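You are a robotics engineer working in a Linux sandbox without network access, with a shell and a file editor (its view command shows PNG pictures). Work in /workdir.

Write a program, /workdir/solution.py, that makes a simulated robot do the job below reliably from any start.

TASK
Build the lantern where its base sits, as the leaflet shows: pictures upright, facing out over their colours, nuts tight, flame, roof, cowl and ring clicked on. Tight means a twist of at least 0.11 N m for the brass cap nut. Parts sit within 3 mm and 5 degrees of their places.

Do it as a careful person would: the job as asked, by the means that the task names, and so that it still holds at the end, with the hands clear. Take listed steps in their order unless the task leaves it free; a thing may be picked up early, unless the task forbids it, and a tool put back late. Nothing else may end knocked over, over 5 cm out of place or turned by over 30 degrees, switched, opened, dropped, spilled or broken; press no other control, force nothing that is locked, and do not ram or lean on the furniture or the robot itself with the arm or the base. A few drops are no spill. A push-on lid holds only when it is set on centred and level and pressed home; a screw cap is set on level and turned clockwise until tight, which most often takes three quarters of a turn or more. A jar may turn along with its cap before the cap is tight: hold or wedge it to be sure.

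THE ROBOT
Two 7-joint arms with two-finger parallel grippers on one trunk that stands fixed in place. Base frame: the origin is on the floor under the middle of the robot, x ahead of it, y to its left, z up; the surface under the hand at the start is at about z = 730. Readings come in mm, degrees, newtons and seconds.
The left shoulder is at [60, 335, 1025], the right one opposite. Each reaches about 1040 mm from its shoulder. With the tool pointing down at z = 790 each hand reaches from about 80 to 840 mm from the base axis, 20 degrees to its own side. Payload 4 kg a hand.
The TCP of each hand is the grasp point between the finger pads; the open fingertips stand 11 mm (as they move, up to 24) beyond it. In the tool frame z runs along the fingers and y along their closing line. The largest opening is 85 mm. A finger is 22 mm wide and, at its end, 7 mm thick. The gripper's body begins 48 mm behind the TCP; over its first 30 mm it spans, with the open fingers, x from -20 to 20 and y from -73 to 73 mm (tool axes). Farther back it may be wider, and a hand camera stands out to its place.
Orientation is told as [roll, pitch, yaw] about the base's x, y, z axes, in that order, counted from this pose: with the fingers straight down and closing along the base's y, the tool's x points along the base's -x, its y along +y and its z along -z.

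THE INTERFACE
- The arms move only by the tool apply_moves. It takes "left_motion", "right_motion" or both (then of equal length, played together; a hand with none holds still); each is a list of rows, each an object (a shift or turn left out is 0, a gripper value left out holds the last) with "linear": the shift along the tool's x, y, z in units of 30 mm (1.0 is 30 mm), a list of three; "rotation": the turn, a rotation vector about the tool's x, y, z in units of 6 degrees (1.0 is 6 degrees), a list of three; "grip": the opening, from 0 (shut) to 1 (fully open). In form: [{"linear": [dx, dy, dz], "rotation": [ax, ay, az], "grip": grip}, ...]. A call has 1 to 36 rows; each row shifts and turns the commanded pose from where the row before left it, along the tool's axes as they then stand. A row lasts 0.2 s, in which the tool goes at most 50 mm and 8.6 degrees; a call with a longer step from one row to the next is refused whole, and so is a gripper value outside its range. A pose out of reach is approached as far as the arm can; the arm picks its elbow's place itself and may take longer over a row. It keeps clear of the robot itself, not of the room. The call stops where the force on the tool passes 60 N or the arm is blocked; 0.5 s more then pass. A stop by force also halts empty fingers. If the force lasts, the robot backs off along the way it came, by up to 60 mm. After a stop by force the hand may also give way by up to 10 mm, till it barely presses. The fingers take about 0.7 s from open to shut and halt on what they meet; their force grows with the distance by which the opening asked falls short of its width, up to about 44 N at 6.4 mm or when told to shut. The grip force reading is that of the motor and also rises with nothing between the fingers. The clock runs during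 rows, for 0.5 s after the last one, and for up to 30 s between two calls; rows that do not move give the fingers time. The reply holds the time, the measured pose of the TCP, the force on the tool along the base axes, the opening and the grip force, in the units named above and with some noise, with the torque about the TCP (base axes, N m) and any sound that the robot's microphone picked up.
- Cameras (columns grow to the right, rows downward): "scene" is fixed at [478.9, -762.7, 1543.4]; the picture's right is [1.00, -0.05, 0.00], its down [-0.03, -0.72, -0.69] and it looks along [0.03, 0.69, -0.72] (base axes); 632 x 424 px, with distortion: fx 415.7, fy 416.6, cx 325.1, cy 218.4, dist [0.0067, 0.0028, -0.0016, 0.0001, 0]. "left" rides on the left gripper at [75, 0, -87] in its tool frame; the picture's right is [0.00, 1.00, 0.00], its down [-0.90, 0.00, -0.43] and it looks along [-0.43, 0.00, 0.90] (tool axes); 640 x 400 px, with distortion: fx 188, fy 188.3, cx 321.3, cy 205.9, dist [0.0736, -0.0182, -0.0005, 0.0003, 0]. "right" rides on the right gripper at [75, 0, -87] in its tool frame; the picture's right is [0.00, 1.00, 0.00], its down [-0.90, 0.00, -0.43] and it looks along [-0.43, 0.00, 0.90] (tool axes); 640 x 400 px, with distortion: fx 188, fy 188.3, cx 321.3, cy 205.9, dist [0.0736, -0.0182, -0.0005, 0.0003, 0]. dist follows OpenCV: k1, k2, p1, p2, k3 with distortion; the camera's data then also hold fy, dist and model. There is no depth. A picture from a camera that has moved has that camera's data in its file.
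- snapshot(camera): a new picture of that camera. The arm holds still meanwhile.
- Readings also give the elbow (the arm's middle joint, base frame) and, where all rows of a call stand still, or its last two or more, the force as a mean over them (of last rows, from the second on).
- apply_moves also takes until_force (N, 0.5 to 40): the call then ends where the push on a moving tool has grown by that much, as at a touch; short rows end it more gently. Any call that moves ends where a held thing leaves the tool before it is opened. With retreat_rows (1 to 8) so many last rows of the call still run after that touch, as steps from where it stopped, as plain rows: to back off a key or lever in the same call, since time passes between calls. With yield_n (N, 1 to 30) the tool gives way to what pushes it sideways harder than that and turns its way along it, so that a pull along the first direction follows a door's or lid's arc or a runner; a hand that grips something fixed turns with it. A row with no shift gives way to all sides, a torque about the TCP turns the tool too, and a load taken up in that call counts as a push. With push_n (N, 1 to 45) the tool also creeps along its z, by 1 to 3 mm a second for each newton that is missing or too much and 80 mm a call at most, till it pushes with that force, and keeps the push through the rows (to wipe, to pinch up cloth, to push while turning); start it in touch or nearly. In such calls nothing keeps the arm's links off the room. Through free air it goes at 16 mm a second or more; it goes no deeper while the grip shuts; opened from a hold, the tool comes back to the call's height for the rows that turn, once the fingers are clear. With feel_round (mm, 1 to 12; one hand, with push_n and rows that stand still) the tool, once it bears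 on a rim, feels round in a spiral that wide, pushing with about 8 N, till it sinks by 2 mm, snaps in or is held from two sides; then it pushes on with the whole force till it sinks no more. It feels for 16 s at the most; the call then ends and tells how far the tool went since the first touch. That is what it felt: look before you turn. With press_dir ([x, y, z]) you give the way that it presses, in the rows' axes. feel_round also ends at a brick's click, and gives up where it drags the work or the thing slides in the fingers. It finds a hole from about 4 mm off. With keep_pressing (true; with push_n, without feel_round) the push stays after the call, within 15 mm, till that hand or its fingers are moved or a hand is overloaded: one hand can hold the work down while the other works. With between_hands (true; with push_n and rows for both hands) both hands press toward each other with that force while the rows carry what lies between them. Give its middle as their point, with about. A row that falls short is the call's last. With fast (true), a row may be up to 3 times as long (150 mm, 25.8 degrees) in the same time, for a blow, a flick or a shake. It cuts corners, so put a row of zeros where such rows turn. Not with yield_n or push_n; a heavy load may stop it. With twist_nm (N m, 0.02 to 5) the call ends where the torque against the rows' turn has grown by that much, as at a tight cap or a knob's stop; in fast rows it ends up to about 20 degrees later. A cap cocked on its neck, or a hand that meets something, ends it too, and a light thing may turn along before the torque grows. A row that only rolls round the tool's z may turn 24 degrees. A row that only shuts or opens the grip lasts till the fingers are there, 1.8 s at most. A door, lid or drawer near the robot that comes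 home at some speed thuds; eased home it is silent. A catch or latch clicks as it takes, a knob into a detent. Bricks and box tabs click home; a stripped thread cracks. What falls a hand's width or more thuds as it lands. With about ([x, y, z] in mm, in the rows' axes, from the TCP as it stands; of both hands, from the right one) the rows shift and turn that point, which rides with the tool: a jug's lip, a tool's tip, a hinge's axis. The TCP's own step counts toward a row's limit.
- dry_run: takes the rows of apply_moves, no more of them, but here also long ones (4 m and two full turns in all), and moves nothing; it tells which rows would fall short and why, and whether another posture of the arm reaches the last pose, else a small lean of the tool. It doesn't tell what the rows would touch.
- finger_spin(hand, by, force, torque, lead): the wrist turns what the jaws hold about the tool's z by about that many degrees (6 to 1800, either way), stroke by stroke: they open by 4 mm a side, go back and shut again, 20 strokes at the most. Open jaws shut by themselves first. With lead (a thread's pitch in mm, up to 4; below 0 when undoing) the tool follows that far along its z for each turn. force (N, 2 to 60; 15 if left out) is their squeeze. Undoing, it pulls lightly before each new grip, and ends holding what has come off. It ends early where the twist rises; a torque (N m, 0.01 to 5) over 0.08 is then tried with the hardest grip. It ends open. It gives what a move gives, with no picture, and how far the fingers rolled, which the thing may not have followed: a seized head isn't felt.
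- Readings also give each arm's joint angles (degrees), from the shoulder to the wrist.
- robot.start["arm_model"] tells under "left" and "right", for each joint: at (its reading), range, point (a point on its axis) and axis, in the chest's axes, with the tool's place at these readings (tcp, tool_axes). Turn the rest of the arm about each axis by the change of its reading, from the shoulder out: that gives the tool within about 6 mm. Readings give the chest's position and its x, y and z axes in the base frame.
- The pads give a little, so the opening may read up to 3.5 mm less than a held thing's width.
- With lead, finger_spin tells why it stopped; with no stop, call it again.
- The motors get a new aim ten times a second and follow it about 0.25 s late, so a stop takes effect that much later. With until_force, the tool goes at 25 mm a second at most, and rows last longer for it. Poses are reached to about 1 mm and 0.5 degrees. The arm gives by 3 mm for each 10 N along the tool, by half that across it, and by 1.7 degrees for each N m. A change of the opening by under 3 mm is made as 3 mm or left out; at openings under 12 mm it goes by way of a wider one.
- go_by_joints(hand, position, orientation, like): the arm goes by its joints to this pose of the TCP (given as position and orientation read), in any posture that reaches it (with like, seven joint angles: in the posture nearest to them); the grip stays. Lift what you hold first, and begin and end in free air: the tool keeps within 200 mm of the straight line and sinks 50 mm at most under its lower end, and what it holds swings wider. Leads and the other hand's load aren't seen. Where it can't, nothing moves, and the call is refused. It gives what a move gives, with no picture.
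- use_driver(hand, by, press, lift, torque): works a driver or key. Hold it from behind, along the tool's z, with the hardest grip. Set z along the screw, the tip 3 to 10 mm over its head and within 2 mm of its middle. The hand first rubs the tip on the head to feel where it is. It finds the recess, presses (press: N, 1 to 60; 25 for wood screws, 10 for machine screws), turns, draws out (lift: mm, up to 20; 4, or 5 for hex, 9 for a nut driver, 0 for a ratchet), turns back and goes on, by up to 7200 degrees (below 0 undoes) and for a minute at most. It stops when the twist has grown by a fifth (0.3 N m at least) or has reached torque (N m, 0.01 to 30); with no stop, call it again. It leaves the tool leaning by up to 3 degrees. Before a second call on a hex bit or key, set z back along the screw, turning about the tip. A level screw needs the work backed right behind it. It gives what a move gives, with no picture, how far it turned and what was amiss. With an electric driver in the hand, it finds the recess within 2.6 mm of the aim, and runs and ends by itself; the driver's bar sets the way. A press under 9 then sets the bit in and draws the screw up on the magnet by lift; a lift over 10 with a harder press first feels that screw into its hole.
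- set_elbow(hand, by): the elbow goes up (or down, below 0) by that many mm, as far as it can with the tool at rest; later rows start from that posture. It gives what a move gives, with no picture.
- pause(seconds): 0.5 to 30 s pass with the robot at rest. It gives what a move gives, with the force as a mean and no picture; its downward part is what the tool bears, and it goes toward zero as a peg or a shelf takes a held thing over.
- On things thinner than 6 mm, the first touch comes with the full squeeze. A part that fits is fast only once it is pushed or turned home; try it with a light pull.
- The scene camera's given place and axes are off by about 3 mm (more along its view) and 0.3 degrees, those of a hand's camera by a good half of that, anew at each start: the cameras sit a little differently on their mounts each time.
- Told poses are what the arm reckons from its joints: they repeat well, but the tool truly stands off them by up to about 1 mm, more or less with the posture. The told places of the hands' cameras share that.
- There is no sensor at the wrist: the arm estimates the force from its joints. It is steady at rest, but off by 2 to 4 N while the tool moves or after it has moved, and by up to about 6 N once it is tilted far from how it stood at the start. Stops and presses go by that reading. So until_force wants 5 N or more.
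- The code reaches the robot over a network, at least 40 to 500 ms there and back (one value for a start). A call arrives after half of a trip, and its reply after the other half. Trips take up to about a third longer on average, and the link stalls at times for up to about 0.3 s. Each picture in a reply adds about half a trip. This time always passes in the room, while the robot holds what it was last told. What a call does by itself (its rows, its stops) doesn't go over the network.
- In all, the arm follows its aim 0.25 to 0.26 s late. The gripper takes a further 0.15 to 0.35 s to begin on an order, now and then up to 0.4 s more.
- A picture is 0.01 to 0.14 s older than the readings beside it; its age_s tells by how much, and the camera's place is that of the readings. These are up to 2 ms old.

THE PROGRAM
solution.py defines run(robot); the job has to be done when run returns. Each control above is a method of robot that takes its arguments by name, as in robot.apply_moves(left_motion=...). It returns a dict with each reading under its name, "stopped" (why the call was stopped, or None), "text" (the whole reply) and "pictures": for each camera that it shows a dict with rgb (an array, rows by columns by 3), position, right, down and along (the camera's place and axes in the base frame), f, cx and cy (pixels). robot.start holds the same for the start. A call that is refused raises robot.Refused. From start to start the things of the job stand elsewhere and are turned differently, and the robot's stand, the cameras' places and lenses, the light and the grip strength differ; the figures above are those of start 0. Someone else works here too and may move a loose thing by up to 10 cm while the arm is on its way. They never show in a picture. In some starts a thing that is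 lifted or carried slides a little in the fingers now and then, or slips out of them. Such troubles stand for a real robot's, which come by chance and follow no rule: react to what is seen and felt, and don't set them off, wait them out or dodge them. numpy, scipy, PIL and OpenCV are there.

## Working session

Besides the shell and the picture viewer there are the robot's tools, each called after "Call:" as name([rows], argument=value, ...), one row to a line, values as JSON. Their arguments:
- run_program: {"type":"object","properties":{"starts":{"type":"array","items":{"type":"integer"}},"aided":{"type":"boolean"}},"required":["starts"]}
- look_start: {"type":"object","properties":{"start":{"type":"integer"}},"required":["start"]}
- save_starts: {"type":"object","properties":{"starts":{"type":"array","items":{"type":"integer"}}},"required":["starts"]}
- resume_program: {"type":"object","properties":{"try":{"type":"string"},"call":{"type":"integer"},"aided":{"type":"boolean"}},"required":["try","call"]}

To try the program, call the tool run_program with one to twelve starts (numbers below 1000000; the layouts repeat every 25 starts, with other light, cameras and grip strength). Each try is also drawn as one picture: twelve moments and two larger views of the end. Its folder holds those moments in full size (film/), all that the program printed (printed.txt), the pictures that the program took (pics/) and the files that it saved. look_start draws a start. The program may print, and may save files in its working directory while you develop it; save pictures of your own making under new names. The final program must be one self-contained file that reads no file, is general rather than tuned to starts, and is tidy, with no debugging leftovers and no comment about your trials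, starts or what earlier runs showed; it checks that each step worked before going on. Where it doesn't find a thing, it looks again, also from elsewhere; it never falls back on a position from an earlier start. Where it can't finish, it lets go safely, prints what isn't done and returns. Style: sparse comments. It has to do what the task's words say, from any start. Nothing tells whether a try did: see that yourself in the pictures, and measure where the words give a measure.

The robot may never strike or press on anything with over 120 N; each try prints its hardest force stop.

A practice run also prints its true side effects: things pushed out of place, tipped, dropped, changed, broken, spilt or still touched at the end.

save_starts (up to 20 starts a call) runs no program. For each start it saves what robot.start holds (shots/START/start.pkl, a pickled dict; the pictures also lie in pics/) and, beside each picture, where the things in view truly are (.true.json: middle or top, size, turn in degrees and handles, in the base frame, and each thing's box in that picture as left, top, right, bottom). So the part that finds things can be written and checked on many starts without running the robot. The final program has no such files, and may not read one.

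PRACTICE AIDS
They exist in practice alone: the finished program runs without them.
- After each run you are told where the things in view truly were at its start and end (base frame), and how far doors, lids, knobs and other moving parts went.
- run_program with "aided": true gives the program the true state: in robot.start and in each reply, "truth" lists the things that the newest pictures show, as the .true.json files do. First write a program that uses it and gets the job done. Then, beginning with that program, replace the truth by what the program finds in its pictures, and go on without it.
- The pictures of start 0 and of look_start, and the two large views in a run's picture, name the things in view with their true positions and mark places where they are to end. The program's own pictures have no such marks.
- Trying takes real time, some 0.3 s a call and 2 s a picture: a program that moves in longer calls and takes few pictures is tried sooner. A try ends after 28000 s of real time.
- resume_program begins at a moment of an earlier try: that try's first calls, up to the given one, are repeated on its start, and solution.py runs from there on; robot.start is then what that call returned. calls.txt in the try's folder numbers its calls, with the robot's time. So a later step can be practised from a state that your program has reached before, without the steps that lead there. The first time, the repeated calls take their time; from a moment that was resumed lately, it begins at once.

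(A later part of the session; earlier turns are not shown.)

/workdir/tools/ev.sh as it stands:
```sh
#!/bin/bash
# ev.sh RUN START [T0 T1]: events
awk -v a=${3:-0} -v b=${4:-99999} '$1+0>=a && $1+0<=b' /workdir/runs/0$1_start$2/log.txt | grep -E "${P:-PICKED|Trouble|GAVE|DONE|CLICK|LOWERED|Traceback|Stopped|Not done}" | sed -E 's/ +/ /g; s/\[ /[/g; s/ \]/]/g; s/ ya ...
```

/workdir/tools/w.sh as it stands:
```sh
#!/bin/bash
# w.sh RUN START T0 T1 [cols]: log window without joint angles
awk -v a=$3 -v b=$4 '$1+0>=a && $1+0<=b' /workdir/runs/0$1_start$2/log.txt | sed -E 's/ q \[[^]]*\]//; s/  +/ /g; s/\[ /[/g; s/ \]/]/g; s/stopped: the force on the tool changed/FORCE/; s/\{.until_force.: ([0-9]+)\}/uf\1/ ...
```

```bash
cd /workdir && tools/w.sh 22 508 690 925 200 | cut -c1-200
```

```text
 711.5 r move 22 [672.2 -158.9 822.6] [-45.8 -0.8 -156.9] F [1.2 -0.3 1.5] g 18.4 0.1
 711.5 fit PANEL [63] sup 0.64 d [-0.3 -0.4 0.1] rot [0.1 0. 0.6] -> [659.8 -5.5 777.7] t89.9@-89 off
 713.1 r pick 2 [668.7 -147.2 809.8] [-45.7 -0.8 -156.3] F [-0.7 -0.3 1.9] g 18.4 0.0
 714.9 r pick 5 uf7 [662.2 -133.6 795.3] [-46.1 0.3 -156.9] F [-1.2 -1. 1.] g 18.4 0.0
 716.0 r pick 2 [662.6 -131. 793.5] [-46.1 0.3 -156.9] F [0.4 -1.2 2.5] g 18.4 0.0
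 717.2 r pick 2 [661.7 -130.7 792.5] [-46.1 0.3 -156.9] F [-0.6 0. 0.6] g 18.4 0.0
 718.3 r pick 2 [661.5 -129.5 791.4] [-46.1 0.3 -156.9] F [-0.6 0. 3.1] g 18.4 0.1
 719.9 r pick 1 [660.4 -129.8 793.8] [-46.7 0.8 -156.2] F [-1.8 -1.1 5.4] g 10.4 42.9
 724.0 MOVED candle cup [606.0, -280.0, 750.0] [615.0, -300.0, 750.0] 0 install/set_aside/pick/lift
 724.0 MOVED candle body [630.0, -478.0, 749.0] [634.0, -486.0, 749.0] 90 install/set_aside/pick/lift
 724.0 MOVED grooved post [605.0, -21.0, 814.0] [618.0, -45.0, 821.0] 3 install/set_aside/pick/lift
 724.0 MOVED grooved post [606.0, -131.0, 814.0] [617.0, -155.0, 815.0] 3 install/set_aside/pick/lift
 724.0 MOVED grooved post [716.0, -20.0, 814.0] [729.0, -47.0, 821.0] 3 install/set_aside/pick/lift
 724.0 MOVED grooved post [716.0, -131.0, 814.0] [727.0, -156.0, 815.0] 3 install/set_aside/pick/lift
 724.0 MOVED leaf panel [665.0, 230.0, 797.0] [683.0, 209.0, 797.0] 3 install/set_aside/pick/lift
 724.0 MOVED sun panel [560.0, 115.0, 797.0] [576.0, 95.0, 797.0] 2 install/set_aside/pick/lift
 724.0 MOVED wave panel [560.0, 230.0, 797.0] [578.0, 210.0, 797.0] 3 install/set_aside/pick/lift
 724.0 MOVED top frame [715.0, -360.0, 755.0] [723.0, -381.0, 755.0] 0 install/set_aside/pick/lift
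 724.0 MOVED flame top [579.0, -342.0, 758.0] [584.0, -359.0, 758.0] 90 install/set_aside/pick/lift
 724.0 MOVED brass cap nut [448.0, -118.0, 743.0] [452.0, -119.0, 740.0] 0 install/set_aside/pick/lift
 724.0 MOVED brass cap nut [480.0, -15.0, 749.0] [493.0, -33.0, 749.0] 0 install/set_aside/pick/lift
 724.0 MOVED brass cap nut [491.0, 114.0, 749.0] [505.0, 95.0, 749.0] 0 install/set_aside/pick/lift
 724.0 r lift 17 [669.9 -158.9 910.9] [-46.2 -0.4 -155.9] F [-3.4 -0.6 0.3] g 3.2 37.8
 724.0 PICKED flower panel right cost 8.0 width 10 open 18 lean 46->48 TRUE-est [-8.4 2.8 -4.1] tilt 51/52.9 yaw -172.0
 730.5 MOVED grooved post [618.0, -45.0, 821.0] [618.0, -41.0, 814.0] 0 install/set_aside/put_down/insert/move
 730.5 MOVED grooved post [617.0, -155.0, 815.0] [618.0, -151.0, 814.0] 0 install/set_aside/put_down/insert/move
 730.5 MOVED grooved post [729.0, -47.0, 821.0] [729.0, -42.0, 814.0] 0 install/set_aside/put_down/insert/move
 730.5 MOVED grooved post [727.0, -156.0, 815.0] [727.0, -152.0, 814.0] 0 install/set_aside/put_down/insert/move
 730.5 r move 27 [664.4 109.8 917.3] [-0.4 -30.5 90.1] F [-1.3 0. 2.1] g 2.9 37.6
 735.9 l post_helper 21 [664.1 204.9 852.2] [0.2 19.8 90.3] F [-0.9 -1.8 3.5] g 85.1 0.1
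 736.8 r sight 1 [664.6 109.6 917.] [0.2 -30.4 89.8] F [1.4 -0.9 2.2] g 2.9 37.5
 737.8 r sight 1 [664.6 109.6 917.] [0.2 -30.4 89.8] F [1.4 -0.8 2.2] g 2.9 37.8
 737.8 held PANEL [64, 65] sup 0.60 d [0.6 23.6 -2.4] rot [10.8 -0.1 -0.] off [0. 0. 0.] [-0. -0.1 0.] cpu 1
 737.8 SIGHT flower panel part [664.8 139.1 785.2] t11.2@-90 seat [664.8 114.4 738.2] t0.0@0 yaw -90.1/-90.0 TRUE-est [0.1 -0.8 0.9] tilt 12/11.2 yaw 90.0
 741.5 r insert 4 uf7 [665.3 110.4 898.1] [-0.2 -19.1 89.9] F [0. -0.4 0.6] g 2.9 38.0
 742.6 r insert 2 [663.5 111.6 897.3] [-0.2 -19.1 90.] F [-0.9 -0.7 0.9] g 2.9 37.9
 743.8 r insert 2 [663.6 112. 895.] [-0.1 -19.1 90.] F [-1. -0.5 0.6] g 2.9 37.8
 744.9 r insert 2 [663.6 112. 893.8] [-0.1 -19.1 90.] F [-0.4 -1.4 0.2] g 2.9 37.4
 747.0 r lower 27 uf7 [663.7 112. 892.5] [-0.1 -19. 89.9] F [-1.8 0. 2.7] g 2.9 37.3 stopped in row 7 (right hand): the force on the tool changed by as much as was asked; the commanded pose now lies o
 749.1 r lower 26 uf7 [663.8 112.3 891.6] [-0.1 -19.1 90.] F [-0.4 -0.4 0.3] g 2.9 37.3 stopped in row 7 (right hand): the force on the tool changed by as much as was asked; the commanded pose now lie
 749.1 LOWERED flower panel proud 18.4 TRUE-est [-0.4 -0.5 1.5] tilt 0/0.2 yaw 90.0
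 750.1 r sight 1 [663.7 112. 892.4] [-0.2 -19.1 90.] F [0.1 -0.6 -0.1] g 2.9 37.3
 751.0 r sight 1 [663.7 112. 892.3] [-0.1 -19.1 90.] F [0.1 -0.7 -0.1] g 2.9 37.4
 751.0 held PANEL [66, 67] sup 0.63 d [-0.7 -0.5 -0.] rot [-0.1 0.3 0.] off [0. 0. 0.] [-0. -0. 0.] cpu 1
 751.0 SIGHT flower panel part [663.9 114.6 757.2] t0.2@63 seat [664.8 114.4 738.2] t0.0@0 yaw -90.0/-90.0 TRUE-est [0. 0.2 1.8] tilt 0/0.2 yaw 90.0
 758.2 r lower 25 uf7 [663.5 111.7 872.6] [-0.2 -19.1 90.] F [0. 1. 1.5] g 2.9 37.3 stopped in row 21 (right hand): the force on the tool changed by as much as was asked; the commanded pose now lies o
 760.2 r lower 11 uf7 [663.9 111.8 872.6] [-0.1 -19. 89.9] F [-0.2 1.7 1.7] g 2.9 37.9 stopped in row 6 (right hand): the force on the tool changed by as much as was asked; the commanded pose now lies
 760.2 LOWERED flower panel proud -0.6 TRUE-est [-0.2 -0.5 1.5] tilt 0/0.3 yaw 90.0
 761.6 r release 1 [663.9 111.8 872.4] [-0.1 -19. 89.9] F [-0.1 1.8 0.9] g 12.8 0.0
 763.5 r release 5 [663.5 111.8 917.5] [-0.1 -19. 90.] F [1.4 -1.2 1.4] g 12.8 0.1
 763.5 fit PANEL [68, 69] sup 0.45 d [0.6 0.1 0.] rot [-0.4 -0.4 -0.3]
 770.3 r move 25 [446.6 -524.8 999.2] [-0.1 -0.1 180.] F [-1. -1.7 0.9] g 12.8 0.0
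 772.2 l inspect 4 [663.5 209.4 855.8] [0.2 19.8 90.3] F [-2.5 -1.4 1.1] g 85.1 0.0
 776.1 l inspect 12 [655.6 100.1 870.2] [0.2 -20.1 60.] F [-0.7 1.2 -0.5] g 85.1 0.2
 780.1 l inspect 13 [659.9 122.8 872.6] [0.1 -0.1 120.3] F [2.3 -0.8 -0.2] g 85.1 0.1
 780.1 trace flower panel [70, 71, 72] 60 score 0.38 [664.1 113.8 786.7] tilt 1 yaw 90 normal 91 cpu 13
 797.9 l inspect 19 [608.9 82. 922.4] [0.5 -20. 30.] F [-1.5 1.4 0.4] g 85.1 0.0
 802.3 l inspect 15 [664.1 231. 922.4] [0.1 20. 90.3] F [-1.7 -2.1 2.5] g 85.1 0.0
 805.8 l inspect 10 [672.7 99.1 937.2] [-0.2 -0.3 120.] F [0.5 -0.3 -1.2] g 85.1 0.0
 805.8 trace flower panel [73, 74, 75] 190 score 0.59 [576.7 95.5 797.4] tilt 178 yaw 89 normal 88 cpu 19
 829.0 l inspect 13 [593.5 125.2 904.5] [0.2 -20.2 60.] F [1.2 -0.6 -0.4] g 85.1 0.0
 837.7 l inspect 36 [593.8 65.2 903.7] [0.2 -19.6 -59.7] F [-0.6 -1.3 -1.4] g 85.1 0.1
 838.7 l inspect 1 [593.8 65.3 903.8] [0.2 -19.6 -59.8] F [-0.6 -1.3 -1.5] g 85.1 0.0
 844.2 l inspect 20 [508.1 95.8 886.3] [-0.2 0. -179.9] F [-0.6 -2.5 -0.5] g 85.1 0.0
 844.2 trace flower panel [76, 77, 78] 60 score 0.63 [575.8 95. 798.] tilt 3 yaw 89 normal 93 cpu 11
 844.2 LOCATED flower panel [575.8 95. 798.] cpu 44 TRUE-est [89.2 19. -1.] tilt 2/2.9 yaw 90.0
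 878.2 l move 13 [580.9 53.9 900.4] [2.8 -1.1 105.5] F [-0.3 0.4 1.3] g 24.0 0.1
 878.2 fit PANEL [79] sup 0.48 d [0.4 0.5 -0.] rot [0. -0.1 0.1] -> [573.3 95.5 740.1] t2.8@0 off
 879.9 l pick 2 [579.7 53.4 883.5] [2.8 -1.1 105.5] F [-1.6 0. 0.9] g 24.0 0.0
 881.6 l pick 5 uf7 [579.3 53.4 858.9] [2.9 -0.6 106.] F [-0.1 -0.1 0.1] g 24.0 0.1
 882.8 l pick 2 [579.2 53.5 858.4] [2.8 -0.6 106.] F [0. 0.1 -1.1] g 24.0 0.0
 883.9 l pick 2 [579.1 53.5 857.4] [2.8 -0.6 106.] F [-0.7 0.8 -0.4] g 24.0 0.1
 885.1 l pick 2 [579.2 53.5 855.1] [2.9 -0.6 106.] F [-1.1 0.7 -1.6] g 24.0 0.1
 886.6 l pick 1 [578.9 53.3 855.4] [2.5 -0.6 104.6] F [0.4 1.4 -1.3] g 7.2 42.9
 890.4 MOVED sun panel [576.0, 95.0, 797.0] [566.0, 94.0, 916.0] 3 install/set_aside/pick/lift
 890.4 l lift 15 [580.5 53.8 976.] [2.8 -0.7 105.6] F [0.7 -1.3 0.3] g 2.9 37.3
 890.4 PICKED flower panel left cost 2.6 width 6 open 24 lean 3->0 TRUE-est [98.8 19.6 -122.1] tilt 2/2.9 yaw 90.0
 893.0 MOVED sun panel [566.0, 94.0, 916.0] [664.0, 115.0, 842.0] 3 install/set_aside/put_down/insert/move
 893.0 l move 8 [664.5 72.6 902.3] [0.1 0.1 90.2] F [1.4 -0.2 -0.8] g 2.9 37.5
 899.4 r post_helper 23 [477.9 115.1 842.1] [0.1 60.1 179.9] F [-0.8 -2.8 -0.2] g 85.1 0.1
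 900.3 l sight 1 [664.4 72.4 902.2] [0.1 0.1 90.2] F [0.9 0.4 -1.1] g 2.9 37.6
 900.3 held PANEL [80, 81] sup 0.45 d [0.2 -4.3 7.9] rot [-2.5 -0.1 0.1] off [0.6 1.1 0.2] [0. -0.4 0.] cpu 1
 900.3 SIGHT flower panel part [664.2 110.2 794.6] t2.6@89 seat [664.2 113.3 738.] t0.0@0 yaw -89.7/-90.0 TRUE-est [4.8 1.2 -55.5] tilt 8/2.6 yaw 89.0
 904.5 MOVED sun panel [664.0, 114.0, 842.0] [661.0, 115.0, 809.0] 2 install/set_aside/put_down/insert
 904.5 l insert 7 uf7 [662.5 70.3 867.8] [0.9 -2.5 90.] F [-1.8 -0.7 2.1] g 3.2 38.0
 905.7 l insert 2 [664.1 70.5 867.3] [1.2 -2.4 89.9] F [-3.9 -0.4 1.3] g 3.2 38.1
 906.9 l insert 2 [664.8 70.5 866.2] [1.4 -2.5 89.8] F [-5.7 -2. 2.3] g 3.2 38.2
 908.0 l insert 2 [664.9 70.7 865.8] [1.4 -2.5 89.8] F [-6.2 -1.8 3.9] g 3.2 38.1
 909.8 MOVED sun panel [662.0, 115.0, 807.0] [661.0, 115.0, 802.0] 3 install/set_aside/put_down/insert/lower
 909.8 l lower 27 uf7 [663.6 70.3 860.5] [2. -2.6 89.8] F [-0.7 -1.2 0.8] g 2.9 37.5 stopped in row 5 (left hand): the force on the tool changed by as much as was asked; the commanded pose now lies on
 912.1 MOVED sun panel [661.0, 115.0, 802.0] [660.0, 115.0, 797.0] 3 install/set_aside/put_down/insert/lower
 912.1 l lower 24 uf7 [662.7 69.9 855.2] [2. -2.6 89.5] F [-1.4 -2.2 2.6] g 2.9 37.8 stopped in row 8 (left hand): the force on the tool changed by as much as was asked; the commanded pose now lies on
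 914.0 l lower 20 uf7 [662.5 69.9 855.2] [1.8 -2.6 89.6] F [-1.1 -1.6 1.9] g 3.2 38.1 stopped in row 6 (left hand): the force on the tool changed by as much as was asked; the commanded pose now lies o
 914.0 LOWERED flower panel proud 11.5 TRUE-est [9.7 1.4 -11.5] tilt 10/1.7 yaw 89.0
 914.9 l sight 1 [662.1 70.1 855.2] [1.3 -2.5 90.] F [-2.9 -0.8 0.6] g 3.2 36.9
 915.9 l sight 1 [662.1 70.1 855.2] [1.3 -2.5 90.] F [-3.1 -0.7 0.7] g 3.2 37.3
 915.9 held PANEL [82, 83] sup 0.48 d [-3.8 0.8 -22.] rot [-0.1 2. 0.1] off [1. -0. -1.] [0. -0.5 0.] cpu 1
 915.9 SIGHT flower panel part [656. 113.5 727.5] t3.3@2 seat [663.8 114.5 739.1] t0.0@0 yaw -89.8/-90.0 TRUE-est [10.7 0.4 10.6] tilt 9/3.3 yaw 89.0
 919.1 l lower 2 uf7 [662.3 69.9 855.2] [1.3 -2.6 90.] F [-3.9 0.4 3.4] g 3.2 37.5
 919.1 LOWERED flower panel proud -11.6 TRUE-est [11.5 0.5 11.5] tilt 10/3.3 yaw 89.0
 921.6 l release 1 [661.6 70. 855.4] [1.4 -2.5 90.] F [2. -2.1 -0.2] g 12.8 0.0
 923.4 MOVED sun panel [660.0, 115.0, 797.0] [668.0, 115.0, 796.0] 14 install/set_aside/put_down/insert/release
 923.4 l release 5 [666. 70.4 898.1] [0.3 -2.3 90.] F [-0.1 -1.9 0.3] g 12.8 0.0
 923.4 fit PANEL [84, 85] sup 0.22 d [-0.7 1.6 1.1] rot [1.9 0.6 0.2]
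 923.4 Trouble: the flower panel is not seen in its seat.
```

```bash
cd /workdir && P="PICKED|Trouble|GAVE|DONE|LOWERED|MOVED grooved post|DROPPED|trace|LOCATED" C=175 tools/ev.sh 22 505 560 1100 | awk '!(/MOVED/ && $1==p){print} {if(/MOVED/)p=$1}'
```

```text
 561.8 DROPPED flower panel row 4 [664.2 193.8 1040.5] T [-51. 22.7 -209.8] tilt 69/1.2
 561.8 Trouble: the flower panel slipped out.
 579.9 trace flower panel [57, 58, 59] 190 score 0.80 [613.1 216.5 780.] tilt 69 yaw -90 normal 159 cpu 20
 611.3 trace flower panel [60, 61, 62] 60 score 0.76 [612.7 216.4 779.9] tilt 69 yaw -90 normal 159 cpu 12
 611.3 LOCATED flower panel [612.7 216.4 779.9] cpu 33 T [0.3 0.6 0.1] tilt 69/69.1
 665.7 MOVED grooved post [605.0, 79.0, 814.0] [582.0, 76.0, 814.0] 0 install/set_aside/pick/lift
 665.7 PICKED flower panel right cost 9.0 width 6 open 14 lean 64->36 T [3.6 -1.2 -0.9] tilt 70/68.8
 687.4 LOWERED flower panel proud 15.4 T [-0.1 -1.6 -3.7] tilt 4/0.8
 695.3 LOWERED flower panel proud 13.6 T [-0.2 -0.9 -1.9] tilt 4/2.3
 707.8 LOWERED flower panel proud 16.1 T [0.4 -1.1 -1.4] tilt 3/1.0
 713.7 LOWERED flower panel proud 14.6 T [-0.1 0.1 1.1] tilt 3/2.4
 726.5 LOWERED flower panel proud 19.0 T [0.9 1.2 0.7] tilt 1/1.1
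 732.1 LOWERED flower panel proud 19.0 T [0.6 0.8 0.7] tilt 1/0.9
 742.7 LOWERED flower panel proud 20.9 T [-0.1 0.7 1.8] tilt 1/0.9
 750.8 LOWERED flower panel proud 21.0 T [0.4 0.9 1.7] tilt 1/0.7
 764.0 LOWERED flower panel proud 16.3 T [0.1 -1.5 2.3] tilt 2/0.4
 770.6 LOWERED flower panel proud 16.1 T [0.1 -1.5 1.6] tilt 2/0.5
 789.4 LOWERED flower panel proud -2.8 T [0. -3. 18.5] tilt 3/0.2
 809.1 trace flower panel [88, 89, 90] 60 score 0.75 [606.8 201.2 760.8] tilt 90 yaw -98 normal 180 cpu 11
 809.1 LOCATED flower panel [606.8 201.2 760.8] cpu 11 T [0.2 0.8 0.2] tilt 90/89.9
 849.6 Trouble: the fingers missed the flower panel.
 872.5 trace flower panel [92, 93, 94] 60 score 0.64 [606.1 201.1 760.2] tilt 90 yaw -98 normal 180 cpu 13
 872.5 LOCATED flower panel [606.1 201.1 760.2] cpu 13 T [0.9 0.9 0.8] tilt 90/89.7
 916.1 PICKED flower panel left cost 12.0 width 8 open 16 lean 64->41 T [0.5 4.5 -0.9] tilt 91/89.6
 916.1 Trouble: the left hand has no clear way.
 944.6 LOWERED flower panel proud 5.0 T [0.7 1.6 -2.3] tilt 92/90.0
 949.2 LOWERED flower panel proud 5.1 T [-0.1 2. -2.3] tilt 92/90.1
 964.4 LOWERED flower panel proud 4.8 T [0.4 2.1 -2.1] tilt 92/90.0
 969.4 LOWERED flower panel proud 5.1 T [0.5 1.4 -2.3] tilt 92/90.2
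 985.0 LOWERED flower panel proud 4.6 T [0.8 1.6 -1.9] tilt 91/90.0
 990.8 LOWERED flower panel proud 4.6 T [-0.3 1.6 -1.9] tilt 91/90.1
1006.9 LOWERED flower panel proud 4.1 T [0.2 2.2 -2.6] tilt 91/89.8
1011.8 LOWERED flower panel proud 4.0 T [0. 2. -2.5] tilt 91/89.8
1026.8 LOWERED flower panel proud 4.6 T [0.9 1.8 -2.8] tilt 91/90.1
1031.6 LOWERED flower panel proud 4.6 T [0.7 1.5 -2.8] tilt 91/90.1
1048.0 LOWERED flower panel proud 4.2 T [0.4 1.3 -2.5] tilt 91/90.0
1052.7 LOWERED flower panel proud 3.9 T [0.6 1.5 -2.4] tilt 91/89.9
1067.2 LOWERED flower panel proud 3.6 T [0.3 1. -2.2] tilt 90/89.8
1073.7 LOWERED flower panel proud 3.2 T [0.4 2.6 -2.9] tilt 90/89.6
1076.7 Trouble: the flower panel is not seen in its seat.
1076.7 GAVE UP flower panel the flower panel could not be fitted
1091.9 Trouble: the wave panel has moved.
```

```bash
cd /workdir && for s in 506 511; do echo == $s; P="PICKED|Trouble|GAVE|DONE|LOWERED|MOVED grooved post|DROPPED|trace|LOCATED" C=175 tools/ev.sh 22 $s 400 1500 | grep -v "post [lr]\|post proud\|DONE post" | awk '!(/MOVED/ && $1==p){print} {if(/MOVED/)p=$1}' | head -50; done
```

```text
== 506
 537.8 PICKED flower panel left cost 0.9 width 3 open 21 lean 18->18 T [0.2 0.1 -0.4] tilt 0/0.4
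 541.7 DROPPED flower panel row 4 [663.1 142.1 1039.9] T [-3.7 -104.1 -213.1] tilt 90/2.5
 541.7 Trouble: the flower panel slipped out.
 561.8 trace flower panel [53, 54, 55] 190 score 0.65 [659.8 38. 778.5] tilt 90 yaw 180 normal 159 cpu 20
 593.9 trace flower panel [56, 57, 58] 60 score 0.73 [659.6 38. 777.6] tilt 90 yaw 180 normal 160 cpu 14
 593.9 LOCATED flower panel [659.6 38. 777.6] cpu 35 T [0.4 0. -0.6] tilt 90/89.9
 641.9 MOVED grooved post [716.0, 29.0, 814.0] [712.0, 31.0, 814.0] 0 install/set_aside/pick/lift
 641.9 PICKED flower panel left cost 7.4 width 6 open 24 lean 53->16 T [4.9 6.1 -3.8] tilt 95/90.3
 664.3 LOWERED flower panel proud 22.5 T [-0.2 1.2 -1.8] tilt 90/90.4
 669.5 LOWERED flower panel proud 22.3 T [-0.5 1.3 -1.7] tilt 90/90.3
 680.7 LOWERED flower panel proud 22.2 T [0.4 0.2 -1.6] tilt 90/90.2
 687.0 LOWERED flower panel proud 22.3 T [-0.1 1. -1.7] tilt 90/90.3
 698.0 LOWERED flower panel proud 21.9 T [0.6 0.8 -1.5] tilt 90/90.2
 704.3 LOWERED flower panel proud 22.2 T [0.3 1. -1.9] tilt 90/89.9
 715.6 LOWERED flower panel proud 22.5 T [-0.2 1.1 -1.7] tilt 90/90.4
 720.7 LOWERED flower panel proud 22.0 T [-0.2 1. -1.5] tilt 90/90.1
 731.9 LOWERED flower panel proud 21.8 T [0. 0.7 -1.4] tilt 90/90.0
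 737.2 LOWERED flower panel proud 22.3 T [0.1 0.6 -1.8] tilt 90/90.2
 748.3 LOWERED flower panel proud 22.2 T [0.1 0.3 -1.7] tilt 90/90.2
 753.6 LOWERED flower panel proud 22.2 T [-0.2 1.7 -2.1] tilt 90/90.4
 764.5 LOWERED flower panel proud 22.4 T [-0.1 1.3 -1.9] tilt 90/90.2
 771.8 LOWERED flower panel proud 22.0 T [-0.4 1. -1.9] tilt 90/90.3
 783.9 LOWERED flower panel proud 22.5 T [-0. 1.5 -1.9] tilt 90/90.2
 790.4 LOWERED flower panel proud 22.1 T [0.1 0.7 -1.7] tilt 90/90.1
 791.6 Trouble: the flower panel does not go home.
 820.1 LOWERED flower panel proud 21.9 T [-0.3 0.7 -1.5] tilt 90/89.9
 825.4 LOWERED flower panel proud 22.1 T [0.1 1.2 -1.7] tilt 90/90.1
 836.4 LOWERED flower panel proud 21.8 T [-0.4 -0.1 -1.4] tilt 90/90.0
 841.7 LOWERED flower panel proud 22.5 T [0.3 0.8 -1.8] tilt 90/90.3
 852.9 LOWERED flower panel proud 21.8 T [0.3 0.3 -1.4] tilt 90/90.1
 858.2 LOWERED flower panel proud 22.3 T [-0.5 0.3 -1.8] tilt 90/90.1
 870.4 LOWERED flower panel proud 21.8 T [0.3 -0.1 -1.4] tilt 90/89.9
 875.7 LOWERED flower panel proud 21.9 T [-0.1 0.6 -1.6] tilt 90/90.0
 887.0 LOWERED flower panel proud 22.4 T [0.5 0.9 -1.9] tilt 90/90.2
 892.2 LOWERED flower panel proud 22.0 T [-0.5 1.6 -2.] tilt 90/90.2
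 904.4 LOWERED flower panel proud 22.2 T [0.1 1.3 -1.7] tilt 90/90.2
 910.0 LOWERED flower panel proud 22.1 T [0.3 0.8 -1.6] tilt 90/90.2
 921.0 LOWERED flower panel proud 21.8 T [-0.5 0.6 -1.3] tilt 90/90.2
 926.3 LOWERED flower panel proud 21.8 T [-0.2 0.9 -1.5] tilt 90/90.3
 937.7 LOWERED flower panel proud 22.4 T [-0.3 0.7 -1.9] tilt 90/90.3
 944.2 LOWERED flower panel proud 22.0 T [-0.2 1.5 -1.8] tilt 90/90.3
 945.4 Trouble: the flower panel does not go home.
 973.4 LOWERED flower panel proud 22.0 T [0.1 1.1 -1.7] tilt 90/90.1
 978.9 LOWERED flower panel proud 21.7 T [-0.1 1.6 -1.7] tilt 90/90.2
 991.2 LOWERED flower panel proud 22.1 T [-0.4 0.6 -1.4] tilt 90/90.3
 996.6 LOWERED flower panel proud 22.0 T [0.5 1.8 -1.8] tilt 90/90.5
1007.5 LOWERED flower panel proud 21.8 T [0.1 0.8 -1.6] tilt 90/90.0
1013.8 LOWERED flower panel proud 21.5 T [0.6 1.9 -1.6] tilt 90/90.1
1024.8 LOWERED flower panel proud 21.9 T [0.5 1.2 -1.4] tilt 90/90.1
1030.0 LOWERED flower panel proud 21.7 T [-0.3 1.5 -1.7] tilt 90/90.1
== 511
 415.2 trace post [40, 41, 42] 60 score 0.46 [717.3 234.6 802.4] tilt 1 yaw 95 normal 89 cpu 10
 415.2 LOCATED post [717.3 234.6 802.4] cpu 27 T [-1.3 -0.6 -0.4] tilt 0/0.9
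 507.7 PICKED flower panel left cost 0.9 width 3 open 21 lean 18->18 T [-0.7 0.4 -0.3] tilt 0/0.5
 512.2 DROPPED flower panel row 5 [666. 134.1 1041.3] T [-24.7 -75.7 -200.7] tilt 76/3.1
 512.2 Trouble: the flower panel slipped out.
 538.8 trace flower panel [49, 50, 51] 190 score 0.65 [642.3 58.1 791.1] tilt 105 yaw -161 normal 129 cpu 18
 575.6 trace flower panel [52, 53, 54] 60 score 0.74 [642.3 57.4 791.1] tilt 104 yaw -161 normal 129 cpu 14
 575.6 LOCATED flower panel [642.3 57.4 791.1] cpu 33 T [-1.3 0.6 -1.1] tilt 76/104.3
 625.0 PICKED flower panel left cost 5.4 width 3 open 21 lean 42->0 T [-1.5 -0.5 -0.4] tilt 76/104.0
 655.2 LOWERED flower panel proud 20.6 T [-0.3 -0.6 -0.9] tilt 90/90.1
 660.7 LOWERED flower panel proud 21.6 T [-0.5 -0.4 -1.7] tilt 90/90.5
 672.9 LOWERED flower panel proud 21.0 T [0.1 -0.3 -1.4] tilt 90/90.2
 678.6 LOWERED flower panel proud 21.3 T [-0.4 -0.1 -1.7] tilt 90/90.3
 691.3 LOWERED flower panel proud 21.2 T [-0.4 -0.3 -1.8] tilt 90/90.1
 698.1 LOWERED flower panel proud 21.5 T [-0.7 -0.2 -1.9] tilt 90/90.2
 710.0 LOWERED flower panel proud 21.2 T [-0.5 -0.3 -1.8] tilt 90/90.1
 715.5 LOWERED flower panel proud 21.9 T [-1.1 0. -2.3] tilt 90/90.2
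 727.5 LOWERED flower panel proud 21.5 T [-0.7 -0.1 -1.9] tilt 90/90.2
 732.7 LOWERED flower panel proud 21.5 T [-0.8 -0.1 -2.] tilt 90/90.2
 745.6 LOWERED flower panel proud 21.2 T [-1. 0.2 -1.9] tilt 90/89.9
 752.2 LOWERED flower panel proud 21.7 T [-0.9 -0.7 -2.2] tilt 90/90.2
 764.8 LOWERED flower panel proud 21.6 T [-0.7 -0.7 -2.1] tilt 90/90.1
 770.5 LOWERED flower panel proud 21.5 T [-0.8 -0.3 -2.1] tilt 90/90.1
 787.0 LOWERED flower panel proud 1.4 T [-0.3 -0.2 -2.1] tilt 90/90.0
 813.5 trace flower panel [88, 89, 90] 60 score 0.68 [666.3 165.2 788.] tilt 90 yaw 69 normal 90 cpu 13
 813.5 LOCATED flower panel [666.3 165.2 788.] cpu 13 T [-1.3 -0.2 -1.] tilt 90/90.0
 851.7 PICKED flower panel right cost 2.5 width 3 open 21 lean 27->63 T [-1. 0.1 -1.3] tilt 90/90.0
 882.4 LOWERED flower panel proud -3.8 T [-1.4 -3. 5.1] tilt 177/0.1
 904.4 trace flower panel [96, 97, 98] 60 score 0.45 [669. 168.9 806.2] tilt 90 yaw -180 normal 87 cpu 12
 904.4 LOCATED flower panel [669. 168.9 806.2] cpu 12 T [-1. -9.9 -9.2] tilt 177/90.0
 940.9 PICKED flower panel right cost 2.9 width 3 open 21 lean 27->63 T [-0.8 -10.2 -9.] tilt 178/89.8
 948.9 Trouble: the right arm was held up.
 950.7 Trouble: the right arm was held up.
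 975.2 LOWERED flower panel proud 15.1 T [-0.7 20. 16.3] tilt 61/0.2
 981.1 LOWERED flower panel proud 15.1 T [-1.4 19.3 16.2] tilt 61/0.3
 996.6 LOWERED flower panel proud 15.2 T [-0.4 19.5 16.1] tilt 61/0.1
1003.6 LOWERED flower panel proud 15.5 T [-0.1 18.6 15.8] tilt 61/0.9
1020.0 LOWERED flower panel proud 15.8 T [-0.8 20.5 15.6] tilt 61/0.1
1026.0 LOWERED flower panel proud 16.4 T [-0.1 18.9 14.9] tilt 61/1.1
1043.8 LOWERED flower panel proud -3.8 T [-0.2 19.7 15.2] tilt 61/0.1
1066.2 trace flower panel [116, 117, 118] 60 score 0.62 [667.1 197.6 804.8] tilt 72 yaw 89 normal 90 cpu 12
1066.2 LOCATED flower panel [667.1 197.6 804.8] cpu 12 T [-1.1 -0.6 -1.8] tilt 72/72.1
1102.0 Trouble: the fingers missed the flower panel.
1102.0 GAVE UP flower panel the flower panel could not be fitted
1124.2 PICKED wave panel left cost 2.6 width 3 open 21 lean 36->36 T [-1.3 -0. -0.8] tilt 0/0.3
1128.3 DROPPED wave panel row 3 [566.7 266.8 1038.6] T [-15.1 168.9 -212.7] tilt 90/4.3
1128.3 Trouble: the wave panel slipped out.
1149.4 trace wave panel [121, 122, 123] 190 score 0.65 [550.3 438.2 780.1] tilt 90 yaw -60 normal 90 cpu 14
1180.7 trace wave panel [124, 125, 126] 60 score 0.66 [549.5 438.6 779.2] tilt 90 yaw 17 normal 90 cpu 11
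1180.7 LOCATED wave panel [549.5 438.6 779.2] cpu 26 T [-0.5 -0.6 -1.2] tilt 90/90.1
```

```bash
cd /workdir && for s in 504 507; do echo == $s; P="(PICKED|MOVED|DROPPED|LOCATED|DONE|GAVE UP) (brass )?ring|Trouble.*ring" C=175 tools/ev.sh 22 $s | head -30; done; grep -h "PICKED ring" runs/018_*/log.txt runs/021_*/log.txt | awk '{print $8, $12}' | sort | uniq -c
```

```text
== 504
 944.9 LOCATED ring [812.4 -36.4 744.9] cpu 9 
 965.6 PICKED ring right cost 10.0 width 17.8 open 35.8 lean 17->28 
 969.7 DROPPED ring row 8 [691.8 -135.7 867.2] 
 969.7 Trouble: the ring slipped out.
1016.3 LOCATED ring [696.9 -110.4 746.1] cpu 5 
1034.0 PICKED ring right cost 9.6 width 17.8 open 35.8 lean 7->8 
1054.2 LOCATED ring [602.1 -241.6 745.5] cpu 2 
1071.2 PICKED ring right cost 5.7 width 17.8 open 35.8 lean 34->66 
1175.5 LOCATED ring [547. 32.2 746.1] cpu 13 
1196.6 PICKED ring right cost 14.5 width 17.8 open 35.8 lean 12->13 
1219.5 LOCATED ring [598. -241.3 745.5] cpu 2 
1236.7 PICKED ring right cost 6.4 width 17.8 open 35.8 lean 34->66 
1326.3 LOCATED ring [546.4 15.1 746.1] cpu 11 
1347.4 PICKED ring right cost 17.7 width 17.8 open 35.8 lean 2->1 
1374.2 LOCATED ring [598.2 -241.1 746.] cpu 2 
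1387.7 PICKED ring right cost 7.4 width 17.8 open 35.8 lean 34->66 
1489.4 LOCATED ring [542.9 42.4 746.] cpu 20 
1510.8 PICKED ring right cost 22.7 width 17.8 open 35.8 lean 7->8 
1522.0 GAVE UP ring no grip
== 507
 963.1 LOCATED ring [472.4 -300.9 746.] cpu 4 
 978.3 PICKED ring right cost 7.5 width 17.8 open 35.8 lean 10->10 
 982.6 DROPPED ring row 7 [519.8 -384.6 808.7] 
 982.6 Trouble: the ring slipped out.
1014.8 LOCATED ring [547.9 -376.9 745.9] cpu 5 
1027.8 PICKED ring right cost 9.7 width 17.8 open 35.8 lean 2->1 
1060.5 LOCATED ring [516.6 22.8 745.4] cpu 7 
1085.9 PICKED ring right cost 11.6 width 17.8 open 35.8 lean 6->8 
1107.7 LOCATED ring [529.8 -396.5 745.5] cpu 2 
1124.6 PICKED ring right cost 5.3 width 17.8 open 35.8 lean 38->63 
1206.5 LOCATED ring [548.3 9.4 745.2] cpu 14 
1228.0 PICKED ring right cost 16.2 width 17.8 open 35.8 lean 10->10 
1250.8 LOCATED ring [529.5 -397.4 745.6] cpu 2 
1268.0 PICKED ring right cost 6.3 width 17.8 open 35.8 lean 38->63 
1356.6 LOCATED ring [559.1 -58.7 747.9] cpu 28 
1378.8 PICKED ring right cost 20.4 width 17.8 open 35.8 lean 11->1 
1401.3 LOCATED ring [528.1 -397.4 745.6] cpu 2 
1419.3 PICKED ring right cost 7.3 width 17.8 open 35.8 lean 38->63 
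1434.0 GAVE UP ring no grip
     23 22.4 
      8 35.8 
     21 58.4 
      1 72.6 
```

```bash
cd /workdir && cat tools/cr.py tools/rack.py; grep -n "look.*put_down/insert/sight" runs/022_start511/log.txt | head -4;  grep -n "look.*put_down/insert/sight" runs/022_start506/log.txt | head -2
```

```text
"""cr.py RUN  START:V1,V2,V3:x,y,z[:half] ... : crops"""
import sys; sys.path.insert(0,'/workdir/tools')
from dev import *
L=[]
for a in sys.argv[2:]:
    s,ns,c,*h=a.split(':')
    for n in ns.split(','):
        v=rview(int(sys.argv[1]),int(s),int(n)); L.append(label(vdots(v,[],np.array(eval(c),float),float(h[0]) if h else 130,int(os.environ.get('S',300))),'%s %s'%(s,n)))
show(tile(L,int(os.environ.get('N',3))))
"""Plans the recovery of the dropped panels."""
import sys; sys.path.insert(0,'/workdir/tools')
from fallen import *
import fake
O=pickle.load(open('/workdir/tools/lean_b.pkl','rb'))
for s in map(int,sys.argv[1:]):
    for g in groups(17,s):
        if (s,g[3][0]) not in O: continue
        V,sc,part,t=load(*g); B=Builder(fake.Robot(s%25)); B.scene=sc
        for p in sc.parts[:sc.parts.index(part)]: p.pose=p.seat
        part.pose=O[s,g[3][0]]; t0=time.process_time(); out=[]
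        for k in range(5):
            tr=B.plan(part)
            if tr: out.append('SEAT %.1f'%tr.cost); break
            tr=plan_detour(B.arms,part,Space(sc,sc.known(part)))
            if not tr: out.append('NONE'); break
            T=part.pose@tr.grip
            out.append('%s w%d/%d c%.1f lean %d@%d at %s ->%d (%d)'%(tr.arm.side[0],tr.width,tr.opening,tr.cost,angle(T[:3,2],-Z),bearing(T[:3,2]),np.round(carry(tr.lifted,24*Z))[::2].astype(int),angle(tr.goal[:3,2],Z),angle((tr.goal@tr.lifted)[:3,2],-Z))); part.pose=tr.goal
        print(s,g[3][0],'normal %d z %d'%(angle(O[s,g[3][0]][:3,1],Z),t['centre'][2]-739),' | '.join(out),'cpu %d'%(time.process_time()-t0),flush=True)
307: 641.1     look 56 l install/set_aside/put_down/insert/sight
308: 641.1     look 57 r install/set_aside/put_down/insert/sight
320: 656.3     look 58 l install/set_aside/put_down/insert/sight
321: 656.3     look 59 r install/set_aside/put_down/insert/sight
331: 654.4     look 60 l install/set_aside/put_down/insert/sight
332: 654.4     look 61 r install/set_aside/put_down/insert/sight
```

```bash
cd /workdir && tools/w.sh 22 507 1107 1165 170 | head -40; grep "look" runs/022_start507/log.txt | awk '$1>1100 && $1<1170'; for f in runs/018_*/log.txt runs/021_*/log.txt; do echo $f $(grep -h "PICKED ring" $f | awk '{print $6"/w"$8"/"$12}'); done
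```

```text
1107.7 r inspect 13 [526.3 -347.9 807.9] [-0.1 -20.2 90.] F [-2.4 -2. -2.] g 85.0 0.0
1107.7 recognise ring [177, 178, 179] [526.8 -399.8 745.4] score 0.66 [529.8 -396.5 745.5] tilt 102 cpu 1
1107.7 LOCATED ring [529.8 -396.5 745.5] cpu 2 
1116.1 r move 29 [527.2 -401.2 810.6] [0. -38.2 -116.5] F [-1.1 1.4 0.4] g 36.0 0.0
1116.1 fit RING [180] sup 0.49 d [-0. 0.2 -0.2] rot [0.2 -0.3 0.8] -> [518.1 -420. 750.7] t101.2@65 off
1117.2 r pick 2 [526.5 -400.6 793.] [0. -38.2 -115.7] F [0.3 -0.8 0.5] g 36.0 0.0
1118.8 r pick 5 uf7 [528.1 -399.6 770.3] [0.4 -38.1 -115.7] F [0.1 -2. 1.9] g 36.0 0.0
1119.7 r pick 2 [527.1 -400.3 769.2] [0.4 -38.1 -115.7] F [1.2 -1.8 1.1] g 36.0 0.2
1120.7 r pick 2 [527.5 -400.3 767.8] [0.5 -38.1 -115.7] F [-0.4 -2.3 3.8] g 36.0 0.0
1121.7 r pick 2 [527.5 -400.2 765.4] [0.4 -38.1 -115.7] F [0.6 -1. 3.8] g 36.0 0.1
1123.0 r pick 1 [527.6 -401. 766.2] [0.6 -38.2 -115.8] F [-0.1 -2.6 3.3] g 17.8 43.6
1124.6 r lift 5 [527. -400. 811.2] [0.5 -38.1 -115.8] F [-1.6 -3.8 -1.6] g 17.8 43.5
1124.6 PICKED ring right cost 5.3 width 17.8 open 35.8 lean 38->63 
1130.4 r move 24 [494.2 20.5 801.1] [-0.3 63.3 179.7] F [-2.4 -0.3 0.3] g 17.8 43.8
1132.5 r put_down 8 uf7 [495.5 20.9 763.4] [-0.3 63.3 179.8] F [-2.5 -0.5 0.] g 17.8 44.1
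1134.1 r put_down 5 uf7 [495.7 20.5 759.5] [-0.2 63.3 179.8] F [-0.4 -1.1 -0.4] g 17.8 44.4
1134.9 r put_down 1 [495.7 20.5 759.5] [-0.2 63.3 179.8] F [-0.2 -1. -0.5] g 17.8 44.1
1136.0 r release 1 [495.6 20.5 759.3] [-0.9 63.7 179.2] F [-1.6 -0.1 0.6] g 28.0 0.4
1137.6 r release 5 [495.3 20. 804.2] [-0.9 63.6 179.2] F [-1. -0.3 -2.] g 28.0 0.1
1144.1 r move 25 [446.5 -524.9 999.1] [-0.1 0.6 -179.8] F [0.5 -1. -0.7] g 28.0 0.1
1148.9 l inspect 20 [502. 12.9 807.9] [0. -19.7 -150.2] F [-2. 2.3 1.8] g 85.0 0.2
1154.9 l inspect 26 [514.9 35. 807.3] [0. -19.9 90.1] F [-2.1 0. 0.4] g 85.0 0.0
1160.8 l inspect 25 [473.6 20.1 775.3] [0. 40.1 179.8] F [0.1 0.1 -2.] g 85.0 0.1
1160.8 recognise ring [181, 182, 183] [515. 20.5 768.8] score 0.25 [521.4 11.5 744.9] tilt 100 cpu 1
1160.8 recognise ring [181, 182, 183] [515. 20.5 768.8] score 0.25 [528.9 21.2 766.2] tilt 24 cpu 6
1104.3     look 178 r locate/inspect
1107.7     look 179 r locate/inspect
1116.1     look 180 r set_aside/pick
1148.9     look 181 l locate/inspect
1154.9     look 182 l locate/inspect
1160.8     look 183 l locate/inspect
runs/018_start300/log.txt 5.4/w58.4/ 1.4/w22.4/
runs/018_start301/log.txt 8.5/w35.8/ 4.5/w58.4/ 2.1/w22.4/
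runs/018_start303/log.txt 5.9/w58.4/ 1.3/w22.4/
runs/018_start307/log.txt 4.7/w58.4/ 2.0/w22.4/
runs/018_start310/log.txt 4.7/w58.4/ 1.4/w22.4/
runs/018_start311/log.txt
runs/018_start313/log.txt 4.5/w58.4/ 1.8/w22.4/
runs/018_start314/log.txt 4.6/w35.8/ 4.7/w58.4/ 1.3/w22.4/
runs/018_start317/log.txt 4.8/w58.4/ 2.1/w22.4/
runs/018_start320/log.txt 4.8/w58.4/ 2.1/w22.4/
runs/018_start321/log.txt 7.6/w35.8/ 4.5/w58.4/ 1.8/w22.4/
runs/018_start324/log.txt 5.2/w35.8/ 1.1/w22.4/ 4.5/w58.4/ 1.8/w22.4/
runs/021_start400/log.txt 6.4/w58.4/ 1.3/w22.4/
runs/021_start402/log.txt 4.4/w58.4/ 1.7/w22.4/
runs/021_start403/log.txt 6.0/w58.4/ 1.3/w22.4/
runs/021_start404/log.txt 7.2/w35.8/ 4.4/w58.4/ 1.3/w22.4/
runs/021_start405/log.txt 9.5/w35.8/ 4.5/w58.4/ 2.0/w22.4/
runs/021_start406/log.txt 7.1/w72.6/ 4.5/w58.4/ 2.0/w22.4/
runs/021_start409/log.txt
runs/021_start412/log.txt 4.5/w58.4/ 1.1/w22.4/
runs/021_start416/log.txt 4.5/w58.4/ 1.3/w22.4/
runs/021_start419/log.txt 7.7/w35.8/ 5.1/w35.8/ 1.5/w22.4/
runs/021_start422/log.txt 4.1/w58.4/ 1.5/w22.4/
runs/021_start423/log.txt 5.0/w58.4/ 0.9/w22.4/
```

```bash
cd /workdir && S=400 N=4 python tools/cr.py 22 511:56,57:665,165,757:80 506:60,61:665,165,757:80
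```

```text
(no output)
```

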